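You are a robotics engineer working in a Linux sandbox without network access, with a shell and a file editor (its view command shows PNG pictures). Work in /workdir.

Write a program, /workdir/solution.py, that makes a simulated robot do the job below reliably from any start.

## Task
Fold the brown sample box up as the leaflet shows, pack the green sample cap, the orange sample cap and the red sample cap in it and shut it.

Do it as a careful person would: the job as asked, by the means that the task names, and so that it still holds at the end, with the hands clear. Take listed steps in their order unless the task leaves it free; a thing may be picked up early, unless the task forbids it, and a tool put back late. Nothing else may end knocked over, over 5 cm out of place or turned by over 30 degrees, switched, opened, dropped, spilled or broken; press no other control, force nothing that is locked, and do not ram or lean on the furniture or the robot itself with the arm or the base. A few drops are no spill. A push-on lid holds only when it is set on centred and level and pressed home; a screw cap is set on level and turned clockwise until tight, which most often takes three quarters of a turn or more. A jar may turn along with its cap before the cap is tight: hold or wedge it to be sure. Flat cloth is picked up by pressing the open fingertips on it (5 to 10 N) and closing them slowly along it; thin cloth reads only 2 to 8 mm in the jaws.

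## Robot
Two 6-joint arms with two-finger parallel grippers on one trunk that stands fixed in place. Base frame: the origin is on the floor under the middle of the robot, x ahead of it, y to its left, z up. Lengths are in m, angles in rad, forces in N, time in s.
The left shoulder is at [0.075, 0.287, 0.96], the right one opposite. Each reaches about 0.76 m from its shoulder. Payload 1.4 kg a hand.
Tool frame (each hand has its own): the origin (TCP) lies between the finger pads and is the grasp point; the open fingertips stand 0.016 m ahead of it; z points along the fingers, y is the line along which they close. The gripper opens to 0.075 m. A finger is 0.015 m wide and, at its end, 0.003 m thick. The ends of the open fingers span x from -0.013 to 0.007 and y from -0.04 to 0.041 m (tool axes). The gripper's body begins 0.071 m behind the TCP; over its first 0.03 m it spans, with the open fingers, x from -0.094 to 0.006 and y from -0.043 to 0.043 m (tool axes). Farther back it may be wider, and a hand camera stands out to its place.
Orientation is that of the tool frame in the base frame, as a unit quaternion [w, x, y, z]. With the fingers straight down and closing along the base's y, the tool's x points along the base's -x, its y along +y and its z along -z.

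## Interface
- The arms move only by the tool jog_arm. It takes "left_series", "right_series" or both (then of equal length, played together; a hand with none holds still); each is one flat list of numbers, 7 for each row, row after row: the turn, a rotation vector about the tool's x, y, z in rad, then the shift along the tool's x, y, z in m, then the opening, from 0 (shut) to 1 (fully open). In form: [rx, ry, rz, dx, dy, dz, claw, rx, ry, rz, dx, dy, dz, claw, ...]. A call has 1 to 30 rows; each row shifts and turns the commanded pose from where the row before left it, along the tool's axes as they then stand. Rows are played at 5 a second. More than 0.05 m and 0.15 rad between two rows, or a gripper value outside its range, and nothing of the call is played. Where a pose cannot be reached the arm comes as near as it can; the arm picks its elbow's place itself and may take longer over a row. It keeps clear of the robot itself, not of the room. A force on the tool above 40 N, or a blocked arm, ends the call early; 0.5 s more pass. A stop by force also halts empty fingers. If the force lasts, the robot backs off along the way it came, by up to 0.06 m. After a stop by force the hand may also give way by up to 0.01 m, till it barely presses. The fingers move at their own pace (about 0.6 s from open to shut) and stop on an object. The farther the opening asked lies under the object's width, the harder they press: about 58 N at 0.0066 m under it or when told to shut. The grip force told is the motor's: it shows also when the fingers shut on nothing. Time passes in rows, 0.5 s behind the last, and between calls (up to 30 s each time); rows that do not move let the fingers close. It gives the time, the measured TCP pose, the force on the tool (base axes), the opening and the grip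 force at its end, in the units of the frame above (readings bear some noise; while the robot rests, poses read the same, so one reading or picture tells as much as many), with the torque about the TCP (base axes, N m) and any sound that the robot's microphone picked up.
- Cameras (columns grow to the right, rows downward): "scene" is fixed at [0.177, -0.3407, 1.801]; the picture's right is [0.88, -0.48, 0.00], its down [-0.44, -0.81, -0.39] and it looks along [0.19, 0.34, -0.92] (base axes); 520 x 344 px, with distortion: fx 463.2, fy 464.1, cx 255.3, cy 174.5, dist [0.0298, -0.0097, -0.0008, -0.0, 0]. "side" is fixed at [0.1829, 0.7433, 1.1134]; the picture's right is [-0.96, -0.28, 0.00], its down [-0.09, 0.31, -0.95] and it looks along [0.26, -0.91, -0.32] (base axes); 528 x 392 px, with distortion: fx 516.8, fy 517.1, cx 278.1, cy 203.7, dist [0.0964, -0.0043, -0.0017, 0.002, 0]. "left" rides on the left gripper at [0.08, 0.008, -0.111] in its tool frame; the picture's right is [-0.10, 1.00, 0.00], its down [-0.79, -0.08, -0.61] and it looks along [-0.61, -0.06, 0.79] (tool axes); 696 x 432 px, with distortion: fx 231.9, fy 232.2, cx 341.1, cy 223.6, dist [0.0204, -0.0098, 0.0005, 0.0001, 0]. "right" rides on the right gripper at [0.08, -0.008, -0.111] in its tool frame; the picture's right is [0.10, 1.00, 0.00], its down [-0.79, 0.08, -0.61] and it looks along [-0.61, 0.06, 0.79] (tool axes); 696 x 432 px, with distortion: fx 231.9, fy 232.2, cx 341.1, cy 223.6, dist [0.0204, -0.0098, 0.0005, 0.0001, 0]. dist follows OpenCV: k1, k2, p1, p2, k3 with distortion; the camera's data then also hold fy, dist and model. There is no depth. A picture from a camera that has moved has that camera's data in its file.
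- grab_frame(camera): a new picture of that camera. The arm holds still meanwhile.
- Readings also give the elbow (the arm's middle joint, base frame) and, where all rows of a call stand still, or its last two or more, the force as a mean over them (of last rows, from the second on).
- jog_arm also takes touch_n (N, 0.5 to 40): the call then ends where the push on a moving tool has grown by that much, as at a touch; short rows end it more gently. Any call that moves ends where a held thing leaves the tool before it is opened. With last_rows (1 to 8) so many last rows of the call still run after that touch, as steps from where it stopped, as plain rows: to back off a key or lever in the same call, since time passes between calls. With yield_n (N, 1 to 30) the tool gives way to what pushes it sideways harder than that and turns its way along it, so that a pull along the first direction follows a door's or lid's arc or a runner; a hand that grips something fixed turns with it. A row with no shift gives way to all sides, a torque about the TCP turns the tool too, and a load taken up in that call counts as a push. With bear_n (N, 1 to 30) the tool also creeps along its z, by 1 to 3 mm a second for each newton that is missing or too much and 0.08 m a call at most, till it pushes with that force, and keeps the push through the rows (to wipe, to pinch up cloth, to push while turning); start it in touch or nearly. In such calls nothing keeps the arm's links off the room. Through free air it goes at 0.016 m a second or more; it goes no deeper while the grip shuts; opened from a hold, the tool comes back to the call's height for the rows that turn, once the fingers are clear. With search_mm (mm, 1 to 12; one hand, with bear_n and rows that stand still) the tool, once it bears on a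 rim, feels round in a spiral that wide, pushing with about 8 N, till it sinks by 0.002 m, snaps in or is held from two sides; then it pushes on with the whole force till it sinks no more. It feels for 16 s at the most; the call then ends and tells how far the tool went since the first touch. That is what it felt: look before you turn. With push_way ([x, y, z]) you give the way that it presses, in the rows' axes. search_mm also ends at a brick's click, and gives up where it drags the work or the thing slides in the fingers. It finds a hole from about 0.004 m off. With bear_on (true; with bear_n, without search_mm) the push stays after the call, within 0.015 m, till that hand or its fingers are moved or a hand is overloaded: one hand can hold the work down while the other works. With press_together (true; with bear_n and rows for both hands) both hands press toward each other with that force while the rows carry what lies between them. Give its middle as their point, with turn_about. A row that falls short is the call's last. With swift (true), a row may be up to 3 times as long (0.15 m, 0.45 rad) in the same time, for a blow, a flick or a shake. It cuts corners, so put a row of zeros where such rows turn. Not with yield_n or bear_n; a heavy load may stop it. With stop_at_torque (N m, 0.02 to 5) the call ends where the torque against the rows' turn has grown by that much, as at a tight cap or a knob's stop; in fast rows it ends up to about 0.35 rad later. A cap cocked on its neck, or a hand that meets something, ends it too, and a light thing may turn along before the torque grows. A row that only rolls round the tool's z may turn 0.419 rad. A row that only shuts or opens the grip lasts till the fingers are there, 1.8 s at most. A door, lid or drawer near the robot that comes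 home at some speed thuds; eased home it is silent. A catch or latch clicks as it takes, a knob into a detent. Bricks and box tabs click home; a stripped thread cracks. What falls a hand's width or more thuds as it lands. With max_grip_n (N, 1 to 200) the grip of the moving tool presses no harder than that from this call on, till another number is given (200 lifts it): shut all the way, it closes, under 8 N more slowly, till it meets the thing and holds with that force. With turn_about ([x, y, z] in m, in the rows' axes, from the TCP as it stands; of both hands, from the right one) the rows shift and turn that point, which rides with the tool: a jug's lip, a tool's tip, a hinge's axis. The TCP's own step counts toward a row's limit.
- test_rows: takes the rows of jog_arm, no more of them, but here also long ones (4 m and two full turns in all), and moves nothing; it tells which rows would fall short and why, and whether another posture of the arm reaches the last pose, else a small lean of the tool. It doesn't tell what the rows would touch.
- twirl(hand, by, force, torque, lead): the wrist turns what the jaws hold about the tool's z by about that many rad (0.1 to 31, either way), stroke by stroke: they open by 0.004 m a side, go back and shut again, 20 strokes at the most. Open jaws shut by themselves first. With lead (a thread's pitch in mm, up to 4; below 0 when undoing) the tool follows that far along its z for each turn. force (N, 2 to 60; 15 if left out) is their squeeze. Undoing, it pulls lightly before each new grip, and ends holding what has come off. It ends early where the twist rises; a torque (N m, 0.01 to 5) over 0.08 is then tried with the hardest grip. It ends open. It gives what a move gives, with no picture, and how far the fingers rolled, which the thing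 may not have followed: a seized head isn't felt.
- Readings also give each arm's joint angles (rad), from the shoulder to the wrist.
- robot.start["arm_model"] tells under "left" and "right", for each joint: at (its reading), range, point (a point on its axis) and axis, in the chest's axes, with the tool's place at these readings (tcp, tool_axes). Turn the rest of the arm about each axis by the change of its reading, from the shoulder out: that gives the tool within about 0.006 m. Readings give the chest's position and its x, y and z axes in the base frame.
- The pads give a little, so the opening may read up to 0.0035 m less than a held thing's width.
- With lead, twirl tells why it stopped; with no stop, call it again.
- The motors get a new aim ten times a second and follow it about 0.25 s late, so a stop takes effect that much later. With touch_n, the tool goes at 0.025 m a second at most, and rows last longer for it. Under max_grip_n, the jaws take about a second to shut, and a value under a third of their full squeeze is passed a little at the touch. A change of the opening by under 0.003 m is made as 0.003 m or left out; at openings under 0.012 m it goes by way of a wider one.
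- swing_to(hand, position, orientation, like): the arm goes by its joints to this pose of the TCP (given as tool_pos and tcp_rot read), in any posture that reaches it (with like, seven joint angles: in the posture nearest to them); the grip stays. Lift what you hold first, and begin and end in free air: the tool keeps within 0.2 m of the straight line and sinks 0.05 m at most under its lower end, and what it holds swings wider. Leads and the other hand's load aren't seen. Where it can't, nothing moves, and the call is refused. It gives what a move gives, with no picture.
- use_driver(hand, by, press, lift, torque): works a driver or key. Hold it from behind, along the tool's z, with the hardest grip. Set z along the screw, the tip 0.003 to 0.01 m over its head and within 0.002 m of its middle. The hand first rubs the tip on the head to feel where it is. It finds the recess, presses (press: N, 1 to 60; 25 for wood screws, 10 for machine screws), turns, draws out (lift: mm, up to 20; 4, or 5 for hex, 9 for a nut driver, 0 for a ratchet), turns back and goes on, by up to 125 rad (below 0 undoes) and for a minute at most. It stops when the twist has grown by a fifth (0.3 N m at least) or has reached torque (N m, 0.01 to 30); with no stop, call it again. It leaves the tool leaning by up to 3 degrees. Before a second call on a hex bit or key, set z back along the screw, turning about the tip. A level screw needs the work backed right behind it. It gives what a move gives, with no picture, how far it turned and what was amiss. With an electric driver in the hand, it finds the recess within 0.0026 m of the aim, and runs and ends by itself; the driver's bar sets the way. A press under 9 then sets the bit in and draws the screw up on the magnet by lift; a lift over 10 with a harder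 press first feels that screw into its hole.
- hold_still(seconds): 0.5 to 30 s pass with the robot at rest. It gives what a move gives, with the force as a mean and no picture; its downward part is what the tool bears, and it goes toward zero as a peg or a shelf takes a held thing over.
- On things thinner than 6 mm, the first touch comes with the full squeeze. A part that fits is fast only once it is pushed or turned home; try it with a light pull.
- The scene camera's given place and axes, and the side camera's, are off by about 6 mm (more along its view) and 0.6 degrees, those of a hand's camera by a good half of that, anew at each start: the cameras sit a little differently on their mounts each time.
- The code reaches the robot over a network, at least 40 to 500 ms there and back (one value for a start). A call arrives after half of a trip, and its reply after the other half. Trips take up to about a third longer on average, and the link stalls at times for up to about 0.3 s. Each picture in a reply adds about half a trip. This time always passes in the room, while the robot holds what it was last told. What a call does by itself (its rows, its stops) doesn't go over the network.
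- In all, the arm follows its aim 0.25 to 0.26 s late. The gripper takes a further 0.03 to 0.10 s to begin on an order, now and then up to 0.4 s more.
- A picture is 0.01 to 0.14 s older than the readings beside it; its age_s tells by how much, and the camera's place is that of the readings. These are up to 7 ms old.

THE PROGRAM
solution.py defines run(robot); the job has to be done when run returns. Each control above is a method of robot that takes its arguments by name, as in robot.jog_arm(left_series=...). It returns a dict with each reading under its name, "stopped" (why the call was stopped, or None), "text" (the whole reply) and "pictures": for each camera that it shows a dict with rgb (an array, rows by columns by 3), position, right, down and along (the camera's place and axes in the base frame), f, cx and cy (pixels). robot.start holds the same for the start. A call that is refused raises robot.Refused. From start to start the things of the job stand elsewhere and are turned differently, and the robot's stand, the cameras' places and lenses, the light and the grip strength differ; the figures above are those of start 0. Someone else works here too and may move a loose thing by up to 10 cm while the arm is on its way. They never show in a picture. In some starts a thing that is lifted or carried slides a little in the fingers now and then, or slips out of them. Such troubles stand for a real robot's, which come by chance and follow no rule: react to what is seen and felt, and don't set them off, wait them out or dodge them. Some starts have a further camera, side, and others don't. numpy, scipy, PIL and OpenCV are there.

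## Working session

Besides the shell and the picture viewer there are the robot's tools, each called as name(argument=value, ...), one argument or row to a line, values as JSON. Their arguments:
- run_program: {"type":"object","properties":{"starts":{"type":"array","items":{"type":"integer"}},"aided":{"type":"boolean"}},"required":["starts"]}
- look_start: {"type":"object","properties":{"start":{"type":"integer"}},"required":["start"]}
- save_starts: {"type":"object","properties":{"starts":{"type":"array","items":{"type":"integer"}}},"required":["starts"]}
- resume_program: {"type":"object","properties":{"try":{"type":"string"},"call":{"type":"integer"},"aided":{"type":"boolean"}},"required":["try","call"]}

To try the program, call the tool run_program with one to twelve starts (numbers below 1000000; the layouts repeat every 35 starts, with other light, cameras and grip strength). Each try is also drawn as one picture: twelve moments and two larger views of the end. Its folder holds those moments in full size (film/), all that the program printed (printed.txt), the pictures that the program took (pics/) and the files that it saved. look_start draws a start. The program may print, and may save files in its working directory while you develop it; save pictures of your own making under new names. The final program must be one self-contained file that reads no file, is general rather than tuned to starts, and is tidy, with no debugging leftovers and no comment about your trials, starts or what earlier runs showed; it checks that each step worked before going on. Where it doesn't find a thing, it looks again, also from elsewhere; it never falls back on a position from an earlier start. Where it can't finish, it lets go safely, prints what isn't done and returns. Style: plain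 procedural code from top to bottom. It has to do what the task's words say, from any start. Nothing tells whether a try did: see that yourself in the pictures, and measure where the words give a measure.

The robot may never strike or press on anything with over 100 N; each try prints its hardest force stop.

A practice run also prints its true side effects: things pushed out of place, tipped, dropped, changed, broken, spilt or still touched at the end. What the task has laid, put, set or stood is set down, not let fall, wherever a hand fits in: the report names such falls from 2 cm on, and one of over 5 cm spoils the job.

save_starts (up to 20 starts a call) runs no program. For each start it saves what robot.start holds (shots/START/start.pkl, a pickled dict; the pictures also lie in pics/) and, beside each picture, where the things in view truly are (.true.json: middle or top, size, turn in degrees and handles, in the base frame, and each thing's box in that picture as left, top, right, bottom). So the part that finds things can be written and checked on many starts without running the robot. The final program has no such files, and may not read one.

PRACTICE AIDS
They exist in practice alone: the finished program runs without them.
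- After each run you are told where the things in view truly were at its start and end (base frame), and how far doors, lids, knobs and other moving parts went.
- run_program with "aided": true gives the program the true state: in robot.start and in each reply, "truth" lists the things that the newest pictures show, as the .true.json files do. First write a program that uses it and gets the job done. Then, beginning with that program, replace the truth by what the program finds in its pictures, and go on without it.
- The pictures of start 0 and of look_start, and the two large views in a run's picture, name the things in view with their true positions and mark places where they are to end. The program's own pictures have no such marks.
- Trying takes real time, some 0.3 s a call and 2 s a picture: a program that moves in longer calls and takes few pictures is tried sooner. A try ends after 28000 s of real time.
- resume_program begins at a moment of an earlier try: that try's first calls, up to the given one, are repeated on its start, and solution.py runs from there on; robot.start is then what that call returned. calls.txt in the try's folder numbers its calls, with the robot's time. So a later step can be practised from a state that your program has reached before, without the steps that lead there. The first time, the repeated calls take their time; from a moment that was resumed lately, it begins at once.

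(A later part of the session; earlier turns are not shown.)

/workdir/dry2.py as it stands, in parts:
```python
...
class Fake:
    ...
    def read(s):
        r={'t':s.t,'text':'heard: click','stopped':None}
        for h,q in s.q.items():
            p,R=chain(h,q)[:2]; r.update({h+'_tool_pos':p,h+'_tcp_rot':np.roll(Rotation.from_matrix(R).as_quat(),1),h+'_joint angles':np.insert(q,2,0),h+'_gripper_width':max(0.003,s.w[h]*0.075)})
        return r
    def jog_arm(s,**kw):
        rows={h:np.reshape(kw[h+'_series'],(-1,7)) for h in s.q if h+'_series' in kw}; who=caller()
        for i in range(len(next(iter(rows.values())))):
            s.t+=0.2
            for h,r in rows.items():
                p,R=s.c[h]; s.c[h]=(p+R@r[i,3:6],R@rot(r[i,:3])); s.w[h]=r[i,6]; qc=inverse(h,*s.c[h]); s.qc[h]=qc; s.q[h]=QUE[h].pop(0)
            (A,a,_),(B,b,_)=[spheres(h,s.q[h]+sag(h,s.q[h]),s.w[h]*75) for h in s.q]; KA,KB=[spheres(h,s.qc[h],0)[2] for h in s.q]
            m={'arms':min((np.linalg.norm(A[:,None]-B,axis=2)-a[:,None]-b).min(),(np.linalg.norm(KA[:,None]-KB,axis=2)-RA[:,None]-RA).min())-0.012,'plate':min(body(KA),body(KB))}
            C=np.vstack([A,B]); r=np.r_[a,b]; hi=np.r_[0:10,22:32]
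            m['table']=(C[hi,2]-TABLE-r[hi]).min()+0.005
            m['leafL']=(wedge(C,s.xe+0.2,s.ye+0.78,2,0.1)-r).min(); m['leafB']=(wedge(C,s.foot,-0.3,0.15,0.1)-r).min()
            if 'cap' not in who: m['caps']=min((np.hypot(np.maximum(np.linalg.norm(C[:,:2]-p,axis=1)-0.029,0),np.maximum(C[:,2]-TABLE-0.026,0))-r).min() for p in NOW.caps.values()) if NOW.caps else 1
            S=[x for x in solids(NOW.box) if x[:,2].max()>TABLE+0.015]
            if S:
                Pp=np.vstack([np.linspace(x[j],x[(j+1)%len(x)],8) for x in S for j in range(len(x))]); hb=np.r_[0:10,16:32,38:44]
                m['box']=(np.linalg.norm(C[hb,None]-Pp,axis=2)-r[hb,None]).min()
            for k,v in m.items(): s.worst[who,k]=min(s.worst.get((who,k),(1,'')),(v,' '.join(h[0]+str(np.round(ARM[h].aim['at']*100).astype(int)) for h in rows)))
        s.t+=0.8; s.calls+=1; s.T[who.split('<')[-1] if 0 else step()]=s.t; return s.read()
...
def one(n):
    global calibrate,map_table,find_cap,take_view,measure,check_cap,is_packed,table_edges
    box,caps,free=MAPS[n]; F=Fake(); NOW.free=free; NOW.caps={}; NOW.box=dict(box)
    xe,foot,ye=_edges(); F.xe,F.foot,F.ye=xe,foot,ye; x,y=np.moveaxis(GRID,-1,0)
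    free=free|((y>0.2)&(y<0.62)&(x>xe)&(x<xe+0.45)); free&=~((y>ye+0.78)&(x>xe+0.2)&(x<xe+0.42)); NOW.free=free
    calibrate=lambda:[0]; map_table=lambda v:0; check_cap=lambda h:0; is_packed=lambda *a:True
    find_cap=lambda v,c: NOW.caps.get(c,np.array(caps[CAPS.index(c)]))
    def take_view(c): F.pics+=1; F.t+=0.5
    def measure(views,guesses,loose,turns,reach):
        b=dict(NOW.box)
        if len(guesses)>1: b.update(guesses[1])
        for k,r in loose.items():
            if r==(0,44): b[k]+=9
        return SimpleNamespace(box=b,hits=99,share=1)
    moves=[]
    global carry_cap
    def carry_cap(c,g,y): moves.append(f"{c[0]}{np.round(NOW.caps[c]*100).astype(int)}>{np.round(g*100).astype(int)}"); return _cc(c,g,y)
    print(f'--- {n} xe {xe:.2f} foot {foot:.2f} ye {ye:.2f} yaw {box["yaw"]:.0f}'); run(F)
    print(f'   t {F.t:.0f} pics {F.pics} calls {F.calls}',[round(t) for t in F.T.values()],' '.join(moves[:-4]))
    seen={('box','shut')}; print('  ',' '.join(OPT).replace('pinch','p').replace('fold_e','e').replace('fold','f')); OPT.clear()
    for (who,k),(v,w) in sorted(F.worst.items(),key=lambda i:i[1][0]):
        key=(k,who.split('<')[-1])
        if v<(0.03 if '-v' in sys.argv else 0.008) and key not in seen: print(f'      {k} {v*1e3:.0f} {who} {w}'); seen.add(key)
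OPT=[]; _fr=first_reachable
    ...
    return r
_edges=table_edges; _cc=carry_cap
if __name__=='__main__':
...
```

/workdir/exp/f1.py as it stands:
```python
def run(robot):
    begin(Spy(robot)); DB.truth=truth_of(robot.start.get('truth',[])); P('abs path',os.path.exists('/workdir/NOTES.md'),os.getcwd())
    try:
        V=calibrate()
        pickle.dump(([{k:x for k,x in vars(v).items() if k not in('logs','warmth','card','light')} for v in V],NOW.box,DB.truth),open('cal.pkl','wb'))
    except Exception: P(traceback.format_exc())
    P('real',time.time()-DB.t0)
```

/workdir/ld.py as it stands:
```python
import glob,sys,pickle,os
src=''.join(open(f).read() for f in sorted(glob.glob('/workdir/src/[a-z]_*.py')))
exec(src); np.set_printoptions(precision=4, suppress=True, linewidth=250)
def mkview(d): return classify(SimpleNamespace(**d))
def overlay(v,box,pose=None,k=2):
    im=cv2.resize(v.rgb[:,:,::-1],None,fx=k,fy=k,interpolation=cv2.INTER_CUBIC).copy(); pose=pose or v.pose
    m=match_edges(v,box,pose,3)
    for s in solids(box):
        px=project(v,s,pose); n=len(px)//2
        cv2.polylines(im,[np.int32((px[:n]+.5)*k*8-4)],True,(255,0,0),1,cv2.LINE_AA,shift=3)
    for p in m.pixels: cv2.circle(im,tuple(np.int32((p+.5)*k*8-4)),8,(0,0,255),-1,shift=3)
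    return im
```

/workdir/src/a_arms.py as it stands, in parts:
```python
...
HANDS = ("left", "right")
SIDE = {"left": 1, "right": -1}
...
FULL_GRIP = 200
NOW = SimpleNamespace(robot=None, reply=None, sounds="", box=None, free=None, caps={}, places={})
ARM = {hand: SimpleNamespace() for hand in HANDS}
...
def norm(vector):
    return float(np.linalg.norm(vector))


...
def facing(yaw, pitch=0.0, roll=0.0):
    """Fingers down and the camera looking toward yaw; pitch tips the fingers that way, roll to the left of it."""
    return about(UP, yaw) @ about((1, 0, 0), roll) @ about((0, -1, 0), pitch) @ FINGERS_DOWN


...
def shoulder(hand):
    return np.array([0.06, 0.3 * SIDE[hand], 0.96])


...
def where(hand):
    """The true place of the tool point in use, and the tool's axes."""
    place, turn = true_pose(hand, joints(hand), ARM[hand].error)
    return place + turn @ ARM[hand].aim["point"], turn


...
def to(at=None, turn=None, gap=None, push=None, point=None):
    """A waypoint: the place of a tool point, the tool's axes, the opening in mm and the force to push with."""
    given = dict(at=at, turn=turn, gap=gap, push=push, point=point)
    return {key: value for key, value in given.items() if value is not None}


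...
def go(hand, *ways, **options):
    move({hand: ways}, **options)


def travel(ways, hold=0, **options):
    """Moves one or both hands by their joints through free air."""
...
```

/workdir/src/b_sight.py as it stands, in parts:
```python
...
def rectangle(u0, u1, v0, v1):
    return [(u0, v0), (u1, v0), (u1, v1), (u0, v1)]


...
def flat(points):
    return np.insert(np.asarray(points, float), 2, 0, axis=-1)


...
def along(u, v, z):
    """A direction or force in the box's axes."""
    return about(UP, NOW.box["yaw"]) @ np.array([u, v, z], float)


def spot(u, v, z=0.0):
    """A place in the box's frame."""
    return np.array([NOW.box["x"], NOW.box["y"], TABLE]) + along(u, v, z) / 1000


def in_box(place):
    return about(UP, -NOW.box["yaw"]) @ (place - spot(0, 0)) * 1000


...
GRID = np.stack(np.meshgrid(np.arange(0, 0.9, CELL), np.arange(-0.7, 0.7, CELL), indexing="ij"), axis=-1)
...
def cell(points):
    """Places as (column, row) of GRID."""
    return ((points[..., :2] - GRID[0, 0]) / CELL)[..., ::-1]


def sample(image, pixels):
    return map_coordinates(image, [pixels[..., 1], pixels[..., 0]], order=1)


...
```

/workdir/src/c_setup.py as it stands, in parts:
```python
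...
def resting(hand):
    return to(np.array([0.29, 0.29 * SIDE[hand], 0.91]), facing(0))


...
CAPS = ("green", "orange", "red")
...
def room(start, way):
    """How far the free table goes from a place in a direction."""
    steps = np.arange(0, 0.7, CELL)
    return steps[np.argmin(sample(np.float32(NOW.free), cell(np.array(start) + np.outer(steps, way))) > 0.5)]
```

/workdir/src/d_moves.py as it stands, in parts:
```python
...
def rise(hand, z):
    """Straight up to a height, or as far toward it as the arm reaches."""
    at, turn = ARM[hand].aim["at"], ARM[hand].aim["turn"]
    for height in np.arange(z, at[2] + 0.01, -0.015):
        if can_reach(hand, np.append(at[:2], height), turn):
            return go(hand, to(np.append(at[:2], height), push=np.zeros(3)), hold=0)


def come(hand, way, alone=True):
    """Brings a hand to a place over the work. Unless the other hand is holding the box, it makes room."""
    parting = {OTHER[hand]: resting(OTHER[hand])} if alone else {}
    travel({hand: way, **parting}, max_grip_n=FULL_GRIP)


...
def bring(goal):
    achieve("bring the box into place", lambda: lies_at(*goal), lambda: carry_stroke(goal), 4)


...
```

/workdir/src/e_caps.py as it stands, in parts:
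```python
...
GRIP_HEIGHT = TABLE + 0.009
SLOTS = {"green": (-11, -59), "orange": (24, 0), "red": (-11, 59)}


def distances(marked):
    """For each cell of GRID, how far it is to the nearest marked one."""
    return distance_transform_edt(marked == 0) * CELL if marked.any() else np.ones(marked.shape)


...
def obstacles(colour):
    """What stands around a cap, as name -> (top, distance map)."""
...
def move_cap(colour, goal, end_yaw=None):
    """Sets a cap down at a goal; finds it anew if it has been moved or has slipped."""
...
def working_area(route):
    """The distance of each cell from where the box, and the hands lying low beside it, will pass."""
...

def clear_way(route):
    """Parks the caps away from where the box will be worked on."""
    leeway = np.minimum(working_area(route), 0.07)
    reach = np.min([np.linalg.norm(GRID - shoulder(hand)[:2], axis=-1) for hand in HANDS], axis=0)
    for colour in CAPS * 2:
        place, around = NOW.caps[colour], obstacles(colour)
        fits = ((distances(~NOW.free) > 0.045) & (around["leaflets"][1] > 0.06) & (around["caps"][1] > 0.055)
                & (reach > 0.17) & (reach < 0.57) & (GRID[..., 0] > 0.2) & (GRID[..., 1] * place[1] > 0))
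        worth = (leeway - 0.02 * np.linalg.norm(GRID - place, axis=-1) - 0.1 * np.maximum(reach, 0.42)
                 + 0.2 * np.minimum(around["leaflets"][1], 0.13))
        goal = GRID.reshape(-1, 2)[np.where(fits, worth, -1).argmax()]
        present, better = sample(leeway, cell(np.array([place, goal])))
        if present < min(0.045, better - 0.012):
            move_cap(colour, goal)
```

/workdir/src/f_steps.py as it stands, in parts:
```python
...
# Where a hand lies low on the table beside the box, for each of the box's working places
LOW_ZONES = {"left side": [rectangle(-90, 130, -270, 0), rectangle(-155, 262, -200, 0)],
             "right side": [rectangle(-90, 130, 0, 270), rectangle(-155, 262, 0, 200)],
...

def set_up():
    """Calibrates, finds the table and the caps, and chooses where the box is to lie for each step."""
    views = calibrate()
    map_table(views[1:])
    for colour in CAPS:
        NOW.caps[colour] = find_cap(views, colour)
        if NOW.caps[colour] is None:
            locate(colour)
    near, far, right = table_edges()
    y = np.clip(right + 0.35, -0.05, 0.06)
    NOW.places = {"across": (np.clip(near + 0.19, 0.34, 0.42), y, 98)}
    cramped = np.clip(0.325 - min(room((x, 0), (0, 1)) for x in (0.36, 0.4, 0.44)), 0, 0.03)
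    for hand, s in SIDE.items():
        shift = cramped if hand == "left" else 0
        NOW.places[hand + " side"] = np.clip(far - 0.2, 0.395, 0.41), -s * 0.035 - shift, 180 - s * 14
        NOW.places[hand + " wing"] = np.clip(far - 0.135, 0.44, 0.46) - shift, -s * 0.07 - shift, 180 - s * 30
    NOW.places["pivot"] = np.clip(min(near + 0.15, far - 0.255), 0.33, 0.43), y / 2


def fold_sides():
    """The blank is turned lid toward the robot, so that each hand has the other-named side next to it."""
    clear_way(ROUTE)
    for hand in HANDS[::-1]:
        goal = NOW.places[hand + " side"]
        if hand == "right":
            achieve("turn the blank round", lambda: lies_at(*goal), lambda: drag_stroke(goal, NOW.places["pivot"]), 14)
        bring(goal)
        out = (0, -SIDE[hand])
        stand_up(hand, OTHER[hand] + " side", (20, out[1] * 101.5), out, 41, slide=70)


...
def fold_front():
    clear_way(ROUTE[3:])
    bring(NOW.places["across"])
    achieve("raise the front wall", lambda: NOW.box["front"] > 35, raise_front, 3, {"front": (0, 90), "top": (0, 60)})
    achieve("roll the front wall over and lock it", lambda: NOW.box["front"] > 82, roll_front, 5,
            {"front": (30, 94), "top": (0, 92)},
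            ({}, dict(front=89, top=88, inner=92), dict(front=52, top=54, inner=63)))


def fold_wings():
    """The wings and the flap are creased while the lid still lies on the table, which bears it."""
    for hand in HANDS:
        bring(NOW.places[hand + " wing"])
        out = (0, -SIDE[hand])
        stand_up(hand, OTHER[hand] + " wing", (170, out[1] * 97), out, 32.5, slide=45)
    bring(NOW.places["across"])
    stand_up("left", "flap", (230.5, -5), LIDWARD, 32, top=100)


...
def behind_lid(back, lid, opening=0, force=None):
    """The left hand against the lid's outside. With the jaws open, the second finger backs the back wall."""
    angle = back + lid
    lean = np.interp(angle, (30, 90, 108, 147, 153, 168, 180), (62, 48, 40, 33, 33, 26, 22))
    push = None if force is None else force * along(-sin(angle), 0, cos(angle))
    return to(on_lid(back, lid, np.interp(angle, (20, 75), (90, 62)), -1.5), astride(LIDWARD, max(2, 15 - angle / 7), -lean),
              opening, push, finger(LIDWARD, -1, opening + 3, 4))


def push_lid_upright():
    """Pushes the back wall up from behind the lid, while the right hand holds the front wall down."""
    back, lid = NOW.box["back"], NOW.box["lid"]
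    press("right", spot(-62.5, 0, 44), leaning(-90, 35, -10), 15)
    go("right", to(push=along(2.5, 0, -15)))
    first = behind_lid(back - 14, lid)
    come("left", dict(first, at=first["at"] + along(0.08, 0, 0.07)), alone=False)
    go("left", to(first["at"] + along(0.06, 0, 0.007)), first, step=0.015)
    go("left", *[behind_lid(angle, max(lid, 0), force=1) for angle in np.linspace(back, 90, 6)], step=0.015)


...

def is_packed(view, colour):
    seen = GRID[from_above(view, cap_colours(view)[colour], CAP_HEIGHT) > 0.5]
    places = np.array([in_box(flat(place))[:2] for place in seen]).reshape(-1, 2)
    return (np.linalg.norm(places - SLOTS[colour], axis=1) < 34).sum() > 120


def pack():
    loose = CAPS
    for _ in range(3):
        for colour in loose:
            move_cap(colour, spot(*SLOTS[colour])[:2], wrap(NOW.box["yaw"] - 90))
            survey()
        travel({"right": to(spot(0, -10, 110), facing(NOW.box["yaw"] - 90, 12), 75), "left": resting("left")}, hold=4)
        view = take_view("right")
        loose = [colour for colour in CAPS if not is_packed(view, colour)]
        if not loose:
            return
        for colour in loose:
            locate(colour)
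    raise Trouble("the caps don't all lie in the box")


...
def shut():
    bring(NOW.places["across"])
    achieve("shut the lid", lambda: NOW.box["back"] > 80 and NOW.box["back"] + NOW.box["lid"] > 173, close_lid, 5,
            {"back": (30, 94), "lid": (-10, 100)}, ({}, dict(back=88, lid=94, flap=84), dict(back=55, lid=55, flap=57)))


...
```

```bash
cd /workdir && python3 - <<'EOF'
p='/workdir/dry2.py'; s=open(p).read()
s=s.replace("free=free|((y>0.2)&(y<0.62)&(x>xe)&(x<xe+0.45));","free=free|((y>-0.1)&(y<0.58)&(x>xe)&(x<min(foot,xe+0.45)));")
s=s.replace("""print('  ',' '.join(OPT)""","""'-v' in sys.argv and print('  ',' '.join(OPT)""")
s=s.replace("""print(f'--- {n} xe {xe:.2f} foot {foot:.2f} ye {ye:.2f} yaw {box["yaw"]:.0f}'); run(F)""","""print(f'{n} {xe:.2f} {foot:.2f} {ye:.2f}',end=' '); run(F)""")
s=s.replace("""    print(f'   t {F.t:.0f} pics {F.pics} calls {F.calls}',[round(t) for t in F.T.values()],' '.join(moves[:-4]))""","""    print(f't{F.t:.0f}',' '.join(moves[:-3]).replace('[ ','[').replace(' -','-'))""")
s=s.replace("_edges=table_edges;","import builtins\ndef print(*a,**k):\n    if a and a[0]!='The box is folded, packed and shut.' and a!=LAST[0]: builtins.print(*a,**k)\n    LAST[0]=a\nLAST=[0]\n_edges=table_edges;")
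open(p,'w').write(s)

p='/workdir/src/e_caps.py'; s=open(p).read()
s=s.replace('''SLOTS = {"green": (-11, -59), "orange": (24, 0), "red": (-11, 59)}\n''','')
a=s.index('def clear_way')
s=s[:a]+'''def reach_map(hand):
    return np.linalg.norm(GRID - shoulder(hand)[:2], axis=-1)


def best_place(colour, worth):
    """The cell of most worth among those where a cap stands safely and can be taken up again."""
    around, reach = obstacles(colour), np.minimum(*map(reach_map, HANDS))
    fits = ((distances(~NOW.free) > 0.045) & (around["caps"][1] > 0.055) & (around["walls"][1] > 0.05)
            & (reach > 0.17) & (reach < 0.56) & (GRID[..., 0] > 0.21))
    worth = worth + 0.2 * np.minimum(around["leaflets"][1], 0.13)
    return GRID.reshape(-1, 2)[np.where(fits, worth, -np.inf).argmax()]


def clear_way(route):
    """Parks the caps away from where the box will be worked on."""
    leeway = np.minimum(working_area(route), 0.07)
    for colour in CAPS * 2:
        place = NOW.caps[colour]
        reach = reach_map("left" if place[1] > 0 else "right")
        goal = best_place(colour, leeway - 0.02 * np.linalg.norm(GRID - place, axis=-1) - 0.1 * np.maximum(reach, 0.42)
                          - (GRID[..., 1] * place[1] < 0))
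        present, better = sample(leeway, cell(np.array([place, goal])))
        if present < min(0.045, better - 0.012):
            move_cap(colour, goal)
'''
open(p,'w').write(s)

p='/workdir/src/f_steps.py'; s=open(p).read()
a=s.index('LOW_ZONES'); b=s.index('def set_up')
s=s[:a]+'''LOW_ZONES = {"left side": [rectangle(-70, 130, -270, 0), rectangle(-155, 262, -200, 0)],
             "right side": [rectangle(-70, 130, 0, 270), rectangle(-155, 262, 0, 200)],
             "left wing": [rectangle(75, 275, -255, 0)], "right wing": [rectangle(75, 275, 0, 255)],
             "front": [rectangle(-285, 0, -80, 110)], "lid": [rectangle(0, 390, -100, 110)]}
ROUTE = ("right side", "left side", "right side", "front", "left wing", "right wing", "lid")
SLOTS = ((-11, 59), (24, 0), (-11, -59))


'''+s[b:]
a=s.index('    y = np.clip(right + 0.35'); b=s.index('def fold_sides')
s=s[:a]+'''    left = min(room((x, 0), (0, 1)) for x in (0.36, 0.4, 0.44, 0.48))
    y = np.clip(right + 0.35, -0.05, 0.06)
    NOW.places = {"pivot": (np.clip(min(near + 0.15, far - 0.255), 0.33, 0.43), y / 2),
                  "front": (np.clip(near + 0.19, 0.34, 0.42), y, 98),
                  "lid": (max(0.36, near + 0.125), np.clip(left - 0.39, -0.06, 0), np.interp(left, (0.3, 0.4), (106, 98)))}
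    for hand, s in SIDE.items():
        shift = np.clip(0.325 - left, 0, 0.03) if hand == "left" else 0
        NOW.places[hand + " side"] = np.clip(far - 0.2, 0.395, 0.41), -s * 0.035 - shift, 180 - s * 14
        NOW.places[hand + " wing"] = np.clip(far - 0.135, 0.44, 0.46) - shift, -s * 0.07 - shift, 180 - s * 30


'''+s[b:]
s=s.replace('''    clear_way(ROUTE[3:])
    bring(NOW.places["across"])''','''    clear_way(ROUTE[3:])
    bring(NOW.places["front"])''').replace('NOW.places["across"]','NOW.places["lid"]')
s=s.replace('''    for colour in CAPS:
        if in_box(flat(NOW.caps[colour]))[0] > 60:
            move_cap(colour, spot(-130, 0)[:2])
''','''    ahead = (GRID - spot(0, 0)[:2]) @ along(1, 0, 0)[:2]
    for colour in CAPS:
        if in_box(flat(NOW.caps[colour]))[0] > 30:
            move_cap(colour, best_place(colour, -np.maximum(*map(reach_map, HANDS)) - (ahead > -0.03)))
''')
s=s.replace('''def is_packed(view, colour):''','''def is_packed(view, colour, slot):''').replace("places - SLOTS[colour]","places - slot")
s=s.replace('''    loose = CAPS
    for _ in range(3):
        for colour in loose:
            move_cap(colour, spot(*SLOTS[colour])[:2],''','''    """The farther off a cap stands, the more the fingers lean to take it, and the farther off is its slot."""
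    loose = sorted(CAPS, key=lambda colour: norm(NOW.caps[colour] - shoulder("right")[:2]))
    slots = dict(zip(loose, SLOTS))
    for _ in range(3):
        for colour in loose:
            move_cap(colour, spot(*slots[colour])[:2],''').replace("is_packed(view, colour)]","is_packed(view, colour, slots[colour])]")
s=s.replace('''    come("left", dict(first, at=first["at"] + along(0.08, 0, 0.07)), alone=False)
    go("left", to(first["at"] + along(0.06, 0, 0.007)), first, step=0.015)''','''    come("left", dict(first, at=first["at"] + along(0.06, 0, 0.08)), alone=False)
    go("left", to(first["at"] + along(0.05, 0, 0.007)), first, step=0.015)''')
open(p,'w').write(s)
EOF
cat > d2.sh <<'EOF'
#!/bin/bash
cd /workdir; (python3 dry2.py $(seq 0 17) > v/d1.txt 2>&1 &  python3 dry2.py $(seq 18 34) > v/d2.txt 2>&1; wait); cat v/d1.txt v/d2.txt
EOF
chmod +x d2.sh; ./d2.sh
```

```text
0 0.19 0.66 -0.39 t1184 g[31 23]>[25 45] o[52-22]>[24-34] r[35-22]>[56-33] g[25 45]>[23-12]
1 0.15 0.64 -0.34 t1142 g[25 27]>[22 45] o[53-18]>[54-30] r[39-27]>[23-27] g[22 45]>[21-6]
      caps -4 fork<raise_front<fold_front r[ 35 -12  74]
      plate -2 carry_cap<carry_cap<move_cap<fold_back l[21 -6 75]
      plate -2 carry_cap<carry_cap<move_cap<pack r[21 -6 75]
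2 0.20 0.60 -0.49 t1108 g[37 23]>[27 40] o[42-38]>[42-41] g[27 40]>[24-19]
      plate -20 push_lid_upright<raise_lid<fold_back l[31 13 76]
      plate -11 fork<fold<stand_up<fold_wings l[30 18 74]
      plate -9 hover<fork<fold<stand_up l[29 20 75]
      plate -1 come<hover<fork<fold l[29 20 80] r[ 29 -29  91]
      plate 1 hover<take<lift_lid<raise_lid l[22  6 78]
      plate 7 come<hover<take<lift_lid l[22  6 81]
3 0.15 0.63 -0.38 t1158 g[32 28]>[22 45] o[22-24]>[52-34] r[37-28]>[23-32] g[22 45]>[21-6]
      leafL -9 hover<fork<fold<stand_up l[33 27 75]
      leafL -6 fork<fold<stand_up<fold_wings l[33 25 74]
      plate -2 carry_cap<carry_cap<move_cap<fold_back l[21 -6 75]
      plate -2 carry_cap<carry_cap<move_cap<pack r[21 -6 75]
      leafL -0 come<hover<fork<fold l[33 27 80] r[ 29 -29  91]
      caps 2 fork<raise_front<fold_front r[ 35 -17  74]
4 0.24 0.72 -0.34 t1172 o[62-12]>[60-29] r[48-17]>[29-29] g[42 37]>[31-20]
      plate -11 push_lid_upright<raise_lid<fold_back l[31 13 76]
      plate -1 fork<fold<stand_up<fold_wings l[30 18 74]
      plate -1 hover<fork<fold<stand_up l[30 20 75]
      arms 3 carry_cap<carry_cap<move_cap<fold_back l[ 31 -20  83]
      plate 5 come<hover<fork<fold l[30 20 80] r[ 29 -29  91]
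5 0.19 0.67 -0.34 t1162 g[40 30]>[27 40] o[36-15]>[24-28] r[38-26]>[58-28] g[27 40]>[25-20]
      plate -20 push_lid_upright<raise_lid<fold_back l[31 13 76]
      plate -11 fork<fold<stand_up<fold_wings l[30 18 74]
      plate -9 hover<fork<fold<stand_up l[29 20 75]
      plate -1 come<hover<fork<fold l[29 20 80] r[ 29 -29  91]
      plate 1 hover<take<lift_lid<raise_lid l[22  6 78]
      plate 7 come<hover<take<lift_lid l[22  6 81]
6 0.20 0.69 -0.38 t1170 g[33 31]>[27 40] o[29-22]>[24-29] r[38-23]>[57-34] g[27 40]>[24-19]
      plate -20 push_lid_upright<raise_lid<fold_back l[31 13 76]
      plate -11 fork<fold<stand_up<fold_wings l[30 18 74]
      plate -9 hover<fork<fold<stand_up l[29 20 75]
      plate -1 come<hover<fork<fold l[29 20 80] r[ 29 -29  91]
      plate 1 hover<take<lift_lid<raise_lid l[22  6 78]
      caps 2 fork<raise_front<fold_front r[ 39 -17  74]
      plate 7 come<hover<take<lift_lid l[22  6 81]
7 0.30 0.73 -0.34 t1161 g[50 37]>[37 46] o[36-16]>[60-28] r[45-27]>[52-29] g[37 46]>[35-13]
8 0.14 0.62 -0.34 t1122 g[24 33]>[22 45] o[52-11]>[59-29] r[38-23]>[50-29] g[22 45]>[21-6]
      plate -2 carry_cap<carry_cap<move_cap<fold_back l[21 -6 75]
      plate -2 carry_cap<carry_cap<move_cap<pack r[21 -6 75]
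9 0.20 0.62 -0.34 t1146 g[31 24]>[26 45] o[27-20]>[26-29] r[46-26]>[59-29] g[26 45]>[24-13]
      arms 5 survey<fold_back l[31 18 87] r[ 31 -12  87]
10 0.24 0.72 -0.34 t1173 g[34 28]>[29 46] o[44-19]>[61-28] r[53-19]>[29-29] g[29 46]>[29-13]
      caps 7 fork<fold<stand_up<fold_wings r[ 37 -12  74]
11 0.23 0.73 -0.49 t1142 g[38 21]>[30 40] o[35-27]>[29-39] r[46-37]>[46-40] g[30 40]>[30-20]
      plate -20 push_lid_upright<raise_lid<fold_back l[31 13 76]
      plate -11 fork<fold<stand_up<fold_wings l[30 18 74]
      plate -9 hover<fork<fold<stand_up l[29 20 75]
      plate -1 come<hover<fork<fold l[29 20 80] r[ 29 -29  91]
      plate 1 hover<take<lift_lid<raise_lid l[22  6 78]
      plate 7 come<hover<take<lift_lid l[22  6 81]
12 0.20 0.69 -0.28 t1138 o[36-9]>[61-23] r[46-11]>[28-24] r[28-24]>[26-23] g[42 44]>[34-19]
      plate -20 push_lid_upright<raise_lid<fold_back l[31 13 76]
      plate -11 fork<fold<stand_up<fold_wings l[30 18 74]
      plate -9 hover<fork<fold<stand_up l[29 20 75]
      arms -5 carry_cap<carry_cap<move_cap<fold_back l[ 34 -19  83]
      plate -1 come<hover<fork<fold l[29 20 80] r[ 29 -29  91]
      plate 1 hover<take<lift_lid<raise_lid l[22  6 78]
      leafL 2 carry_cap<carry_cap<move_cap<fold_back l[42 44 75]
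      plate 7 come<hover<take<lift_lid l[22  6 81]
13 0.19 0.68 -0.39 t1181 g[34 28]>[26 39] o[40-29]>[56-34] r[28-32]>[25-32] g[26 39]>[25-20]
      plate -20 push_lid_upright<raise_lid<fold_back l[31 13 76]
      plate -11 fork<fold<stand_up<fold_wings l[30 18 74]
      plate -9 hover<fork<fold<stand_up l[29 20 75]
      plate -1 come<hover<fork<fold l[29 20 80] r[ 29 -29  91]
      plate 1 hover<take<lift_lid<raise_lid l[22  6 78]
      caps 5 fork<raise_front<fold_front r[ 38 -17  74]
      plate 7 come<hover<take<lift_lid l[22  6 81]
14 0.16 0.61 -0.44 t1139 g[44 12]>[23 39] o[27-29]>[22-38] r[46-35]>[50-38] g[23 39]>[21-12]
      plate -7 push_lid_upright<raise_lid<fold_back l[32 14 76]
      plate -0 carry_cap<carry_cap<move_cap<pack r[ 21 -12  75]
      plate 5 fork<fold<stand_up<fold_wings l[31 19 74]
      plate 6 hover<fork<fold<stand_up l[30 21 75]
15 0.24 0.71 -0.38 t1115 g[42 34]>[29 46] o[55-19]>[60-34] r[32-22]>[29-34] g[29 46]>[29-14]
      plate 7 drag_stroke<fold_sides l[33 11 74] r[38 -7 74]
16 0.15 0.62 -0.39 t1160 g[32 26]>[22 45] o[25-23]>[52-34] r[42-25]>[61-34] g[22 45]>[21-6]
      leafL -13 hover<fork<fold<stand_up l[32 27 75]
      leafL -10 fork<fold<stand_up<fold_wings l[33 25 74]
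      plate -2 carry_cap<carry_cap<move_cap<fold_back l[21 -6 75]
      plate -2 carry_cap<carry_cap<move_cap<pack r[21 -6 75]
      leafL -1 come<hover<fork<fold l[32 27 80] r[ 29 -29  91]
      leafL 7 push_lid_upright<raise_lid<fold_back l[33 19 76]
      leafB 8 carry_cap<carry_cap<move_cap<clear_way r[ 61 -34  75]
17 0.19 0.68 -0.40 t1181 g[40 20]>[26 45] o[52-23]>[24-33] r[33-29]>[56-35] g[26 45]>[24-13]
18 0.26 0.79 -0.44 t1144 o[55-15]>[49-40] r[35-32]>[58-38] g[45 34]>[34-20]
      arms -13 carry_cap<carry_cap<move_cap<fold_back l[ 34 -20  83]
      leafL -5 carry_cap<carry_cap<move_cap<fold_back l[45 34 75]
      plate 2 push_lid_upright<raise_lid<fold_back l[33 13 76]
19 0.18 0.59 -0.34 t1158 g[43 30]>[25 45] o[28-11]>[26-29] r[39-14]>[44-29] g[25 45]>[24-13]
      caps 4 fork<raise_front<fold_front r[ 38 -12  74]
      arms 5 survey<fold_back l[31 18 87] r[ 31 -12  87]
20 0.28 0.78 -0.49 t1117 g[50 20]>[36 46] r[44-30]>[44-41] g[36 46]>[25-6]
21 0.15 0.62 -0.39 t1158 g[33 30]>[22 45] o[26-19]>[52-34] r[43-22]>[23-26] g[22 45]>[21-6]
      leafL -13 hover<fork<fold<stand_up l[32 27 75]
      caps -12 fork<raise_front<fold_front r[ 35 -17  74]
      leafL -10 fork<fold<stand_up<fold_wings l[33 25 74]
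      plate -2 carry_cap<carry_cap<move_cap<fold_back l[21 -6 75]
      plate -2 carry_cap<carry_cap<move_cap<pack r[21 -6 75]
      leafL -1 come<hover<fork<fold l[32 27 80] r[ 29 -29  91]
      leafL 7 push_lid_upright<raise_lid<fold_back l[33 19 76]
22 0.24 0.74 -0.43 t1192 g[49 24]>[32 42] o[54-25]>[29-39] r[30-28]>[57-38] g[32 42]>[30-18]
      arms 4 carry_cap<carry_cap<move_cap<fold_back l[ 30 -18  83]
      plate 8 push_lid_upright<raise_lid<fold_back l[33 15 76]
23 0.25 0.74 -0.29 t1153 g[46 32]>[30 46] o[48-11]>[62-24] r[34-21]>[30-24] g[30 46]>[30-13]
      caps 0 fork<fold<stand_up<fold_wings r[ 37 -12  74]
      caps 1 fork<fold<stand_up<fold_sides r[42 -9 74]
24 0.29 0.78 -0.44 t1174 g[41 21]>[36 40] r[55-31]>[57-38] g[36 40]>[34-21]
      arms -7 carry_cap<carry_cap<move_cap<fold_back l[ 34 -21  83]
25 0.24 0.75 -0.44 t1175 g[36 21]>[31 40] o[58-23]>[29-38] r[34-28]>[53-39] g[31 40]>[29-21]
      plate -11 push_lid_upright<raise_lid<fold_back l[31 13 76]
      plate -1 fork<fold<stand_up<fold_wings l[30 18 74]
      plate -1 hover<fork<fold<stand_up l[30 20 75]
      plate 5 come<hover<fork<fold l[30 20 80] r[ 29 -29  91]
26 0.24 0.74 -0.44 t1176 g[42 24]>[32 41] o[46-18]>[29-38] r[46-35]>[50-39] g[32 41]>[29-19]
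      arms -1 carry_cap<carry_cap<move_cap<fold_back l[ 29 -19  83]
      plate 4 push_lid_upright<raise_lid<fold_back l[33 14 76]
27 0.20 0.70 -0.44 t1118 g[40 21]>[27 40] o[37-26]>[53-39] r[28-33]>[24-35] g[27 40]>[24-18]
      plate -5 push_lid_upright<raise_lid<fold_back l[32 14 76]
      plate 7 fork<fold<stand_up<fold_wings l[31 20 74]
28 0.24 0.72 -0.29 t1153 g[42 36]>[29 46] o[56-10]>[62-24] r[31-11]>[29-24] g[29 46]>[30-13]
      caps 1 fork<fold<stand_up<fold_sides r[42 -9 74]
      caps 3 fork<fold<stand_up<fold_wings r[ 37 -12  74]
29 0.24 0.74 -0.50 t1172 g[48 22]>[31 40] o[32-30]>[29-39] g[31 40]>[29-21]
      plate -15 push_lid_upright<raise_lid<fold_back l[31 13 76]
      plate -5 fork<fold<stand_up<fold_wings l[30 18 74]
      plate -5 hover<fork<fold<stand_up l[30 20 75]
      plate 2 come<hover<fork<fold l[30 20 80] r[ 29 -29  91]
      leafL 5 come<carry_cap<carry_cap<move_cap l[48 22 83] r[ 29 -29  91]
      plate 6 hover<take<lift_lid<raise_lid l[23  6 78]
30 0.15 0.70 -0.34 t1141 g[41 28]>[49 32] o[34-19]>[61-28] r[56-21]>[52-29] g[49 32]>[24-13]
      arms 6 survey<fold_back l[31 18 87] r[ 31 -12  87]
31 0.29 0.78 -0.44 t1193 g[41 22]>[36 40] o[41-25]>[53-39] r[51-26]>[60-27] g[36 40]>[34-21]
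      arms -6 carry_cap<carry_cap<move_cap<fold_back l[ 34 -21  83]
32 0.29 0.77 -0.44 t1186 g[40 18]>[34 46] o[41-33]>[47-39] r[54-34]>[60-39] g[34 46]>[34-13]
33 0.19 0.73 -0.44 t1155 g[44 27]>[26 40] r[35-33]>[49-39] g[26 40]>[27-19]
      plate -5 push_lid_upright<raise_lid<fold_back l[32 14 76]
      arms 6 survey<fold_back l[30 13 87] r[ 30 -17  87]
      plate 7 fork<fold<stand_up<fold_wings l[31 20 74]
34 0.29 0.77 -0.39 t1196 g[52 29]>[36 46] o[55-24]>[61-27] r[44-30]>[56-34] g[36 46]>[34-13]
```

```bash
cd /workdir && python3 - <<'EOF'
p='/workdir/dry2.py'; s=open(p).read()
s=s.replace("free=free|((y>-0.1)&(y<0.58)&(x>xe)&(x<min(foot,xe+0.45)));","xe=round(xe*20+.2)/20; ye=round(ye*20-.2)/20; F.xe,F.ye=xe,ye; free=(x>xe)&(y>ye)&(y<0.58)&((x<foot)|free);")
s=s.replace("(y>ye+0.78)","(y>ye+0.785)").replace("s.ye+0.78,","s.ye+0.785,")
open(p,'w').write(s)
p='/workdir/src/f_steps.py'; s=open(p).read()
s=s.replace('''"lid": (max(0.36, near + 0.125), np.clip(left - 0.39, -0.06, 0), np.interp(left, (0.3, 0.4), (106, 98)))}''','''"lid": (max(0.345, near + 0.13), min(y, 0), 98)}''')
s=s.replace("max(2, 15 - angle / 7)","max(2, 10 - angle / 11)")
open(p,'w').write(s)
p='/workdir/src/e_caps.py'; s=open(p).read()
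s=s.replace("& (GRID[..., 0] > 0.21))","& (around[\"trunk\"][1] > 0.075))")
open(p,'w').write(s)
p='/workdir/src/c_setup.py'; s=open(p).read()
s=s.replace("np.array([0.29, 0.29 * SIDE[hand], 0.91])","np.array([0.28, 0.33 * SIDE[hand], 0.91])")
open(p,'w').write(s)
p='/workdir/src/d_moves.py'; s=open(p).read()
s=s.replace('''        for hand in HANDS:
            rise(hand, z - 0.03)
        travel({hand: to(np.array([x, y + SIDE[hand] * 0.15, z]), facing(0, 8, -SIDE[hand] * 8), 0) for hand in HANDS},
               hold=4, max_grip_n=FULL_GRIP)
''','''        ways = {hand: to(np.array([x, y + s * 0.15, z]), facing(0, 8, -s * 8), 0) for hand, s in SIDE.items()}
        for hand in HANDS:
            rise(hand, z - 0.03)
        for hand in HANDS:
            if SIDE[hand] * (ARM[hand].aim["at"][1] - y) < -0.05:
                travel({hand: ways[hand]})
        travel(ways, hold=4, max_grip_n=FULL_GRIP)
''')
open(p,'w').write(s)
EOF
./d2.sh | grep -v "caps [0-9] \|plate [5-8] \|leafL [5-8] "
```

```text
0 0.20 0.66 -0.40 t1197 g[31 23]>[27 41] o[52-22]>[25-35] r[35-22]>[57-36] g[27 41]>[25-18]
1 0.15 0.64 -0.35 t1157 g[25 27]>[22 45] o[53-18]>[52-30] r[39-27]>[61-30] g[22 45]>[23-13]
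2 0.20 0.60 -0.50 t1116 g[37 23]>[27 41] o[42-38]>[42-41] g[27 41]>[25-18]
      leafL 1 hover<fork<fold<stand_up l[42  9 75]
      leafL 2 come<hover<take<fold_ear l[47 16 82]
      leafL 4 fork<fold<stand_up<fold_sides l[41  6 74]
3 0.15 0.63 -0.40 t1173 g[32 28]>[22 40] o[22-24]>[52-36] r[37-28]>[58-30] g[22 40]>[23-18]
4 0.25 0.72 -0.35 t1184 g[42 37]>[30 45] o[62-12]>[60-30] r[48-17]>[30-30] g[30 45]>[30-14]
5 0.20 0.67 -0.35 t1190 g[40 30]>[48 32] o[36-15]>[25-30] r[38-26]>[57-30] g[48 32]>[25-14]
      plate 4 carry_cap<carry_cap<move_cap<fold_back l[ 25 -14  75]
6 0.20 0.69 -0.40 t1179 g[33 31]>[27 41] o[29-22]>[25-35] r[38-23]>[57-36] g[27 41]>[25-18]
7 0.30 0.73 -0.35 t1173 g[50 37]>[35 45] o[36-16]>[60-30] r[45-27]>[61-22] g[35 45]>[35-14]
8 0.15 0.62 -0.35 t1141 g[24 33]>[22 45] o[52-11]>[52-30] r[38-23]>[60-28] g[22 45]>[23-13]
      leafB 5 carry_cap<carry_cap<move_cap<pack r[ 60 -28  75]
      leafB 5 carry_cap<carry_cap<move_cap<clear_way r[ 60 -28  75]
9 0.20 0.62 -0.35 t1176 g[31 24]>[26 45] o[27-20]>[25-30] r[46-26]>[57-30] g[26 45]>[25-14]
10 0.25 0.72 -0.35 t1184 g[34 28]>[30 45] o[44-19]>[60-30] r[53-19]>[30-30] g[30 45]>[30-14]
11 0.25 0.73 -0.50 t1154 g[38 21]>[32 41] o[35-27]>[30-39] r[46-37]>[46-41] g[32 41]>[30-18]
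12 0.20 0.69 -0.30 t1131 o[36-9]>[62-26] r[46-11]>[27-26] g[42 44]>[25-14]
13 0.20 0.68 -0.40 t1181 g[34 28]>[27 41] o[40-29]>[57-36] r[28-32]>[25-35] g[27 41]>[25-18]
      plate -0 drag_stroke<fold_sides l[40  5 74] r[ 30 -10  74]
14 0.15 0.61 -0.45 t1164 g[44 12]>[22 40] o[27-29]>[22-40] r[46-35]>[46-40] g[22 40]>[23-18]
      leafL -13 hover<fork<fold<stand_up l[31 22 75]
      leafL -13 fork<fold<stand_up<fold_wings l[31 20 74]
      leafL 2 push_lid_upright<raise_lid<fold_back l[32 14 76]
15 0.25 0.71 -0.40 t1144 g[42 34]>[32 41] o[55-19]>[60-36] r[32-22]>[30-36] g[32 41]>[30-18]
16 0.15 0.62 -0.40 t1172 g[32 26]>[22 40] o[25-23]>[52-36] r[42-25]>[60-34] g[22 40]>[23-18]
17 0.20 0.68 -0.40 t1194 g[40 20]>[27 41] o[52-23]>[25-35] r[33-29]>[57-36] g[27 41]>[25-18]
18 0.25 0.79 -0.45 t1173 g[45 34]>[32 41] o[55-15]>[47-40] r[35-32]>[30-39] g[32 41]>[30-18]
      leafL -1 carry_cap<carry_cap<move_cap<clear_way l[45 34 75]
19 0.20 0.59 -0.35 t1171 g[43 30]>[48 32] o[28-11]>[25-30] r[39-14]>[54-30] g[48 32]>[25-14]
20 0.30 0.78 -0.50 t1127 g[50 20]>[37 41] r[44-30]>[44-41] g[37 41]>[35-18]
21 0.15 0.62 -0.40 t1172 g[33 30]>[22 40] o[26-19]>[52-36] r[43-22]>[58-29] g[22 40]>[23-18]
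22 0.25 0.74 -0.45 t1203 g[49 24]>[32 41] o[54-25]>[47-40] r[30-28]>[30-39] g[32 41]>[30-18]
23 0.25 0.74 -0.30 lift the top: a joint of the right arm is at its limit for [ 0.422 -0.043  0.743]
t1182 g[46 32]>[30 46] o[48-11]>[62-26] r[34-21]>[30-26] g[30 46]>[30-14]
      caps -1 fork<fold<stand_up<fold_wings r[ 37 -12  74]
24 0.30 0.78 -0.45 t1189 g[41 21]>[37 41] r[55-31]>[47-40] g[37 41]>[35-18]
25 0.25 0.75 -0.45 t1186 g[36 21]>[32 41] o[58-23]>[47-40] r[34-28]>[30-39] g[32 41]>[30-18]
26 0.25 0.74 -0.45 t1187 g[42 24]>[32 41] o[46-18]>[30-39] r[46-35]>[47-40] g[32 41]>[30-18]
27 0.20 0.70 -0.45 t1129 g[40 21]>[27 41] o[37-26]>[44-40] r[28-33]>[25-35] g[27 41]>[25-18]
28 0.25 0.72 -0.30 lift the top: a joint of the right arm is at its limit for [ 0.422 -0.043  0.743]
t1183 g[42 36]>[30 46] o[56-10]>[62-26] r[31-11]>[30-26] g[30 46]>[30-14]
      caps -1 fork<fold<stand_up<fold_wings r[ 37 -12  74]
29 0.25 0.74 -0.50 t1181 g[48 22]>[32 41] o[32-30]>[30-39] g[32 41]>[30-18]
30 0.15 0.70 -0.35 t1153 g[41 28]>[48 32] o[34-19]>[52-30] r[56-21]>[60-28] g[48 32]>[23-13]
      plate -5 carry_cap<carry_cap<move_cap<fold_back l[ 23 -13  75]
31 0.30 0.78 -0.45 t1207 g[41 22]>[37 41] o[41-25]>[47-40] r[51-26]>[55-39] g[37 41]>[35-18]
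32 0.30 0.77 -0.45 t1190 g[40 18]>[37 41] o[41-33]>[46-40] r[54-34]>[55-40] g[37 41]>[35-18]
33 0.20 0.73 -0.45 t1172 g[44 27]>[27 41] r[35-33]>[25-35] g[27 41]>[25-18]
34 0.30 0.77 -0.40 t1207 g[52 29]>[37 41] o[55-24]>[60-27] r[44-30]>[60-36] g[37 41]>[35-18]
```

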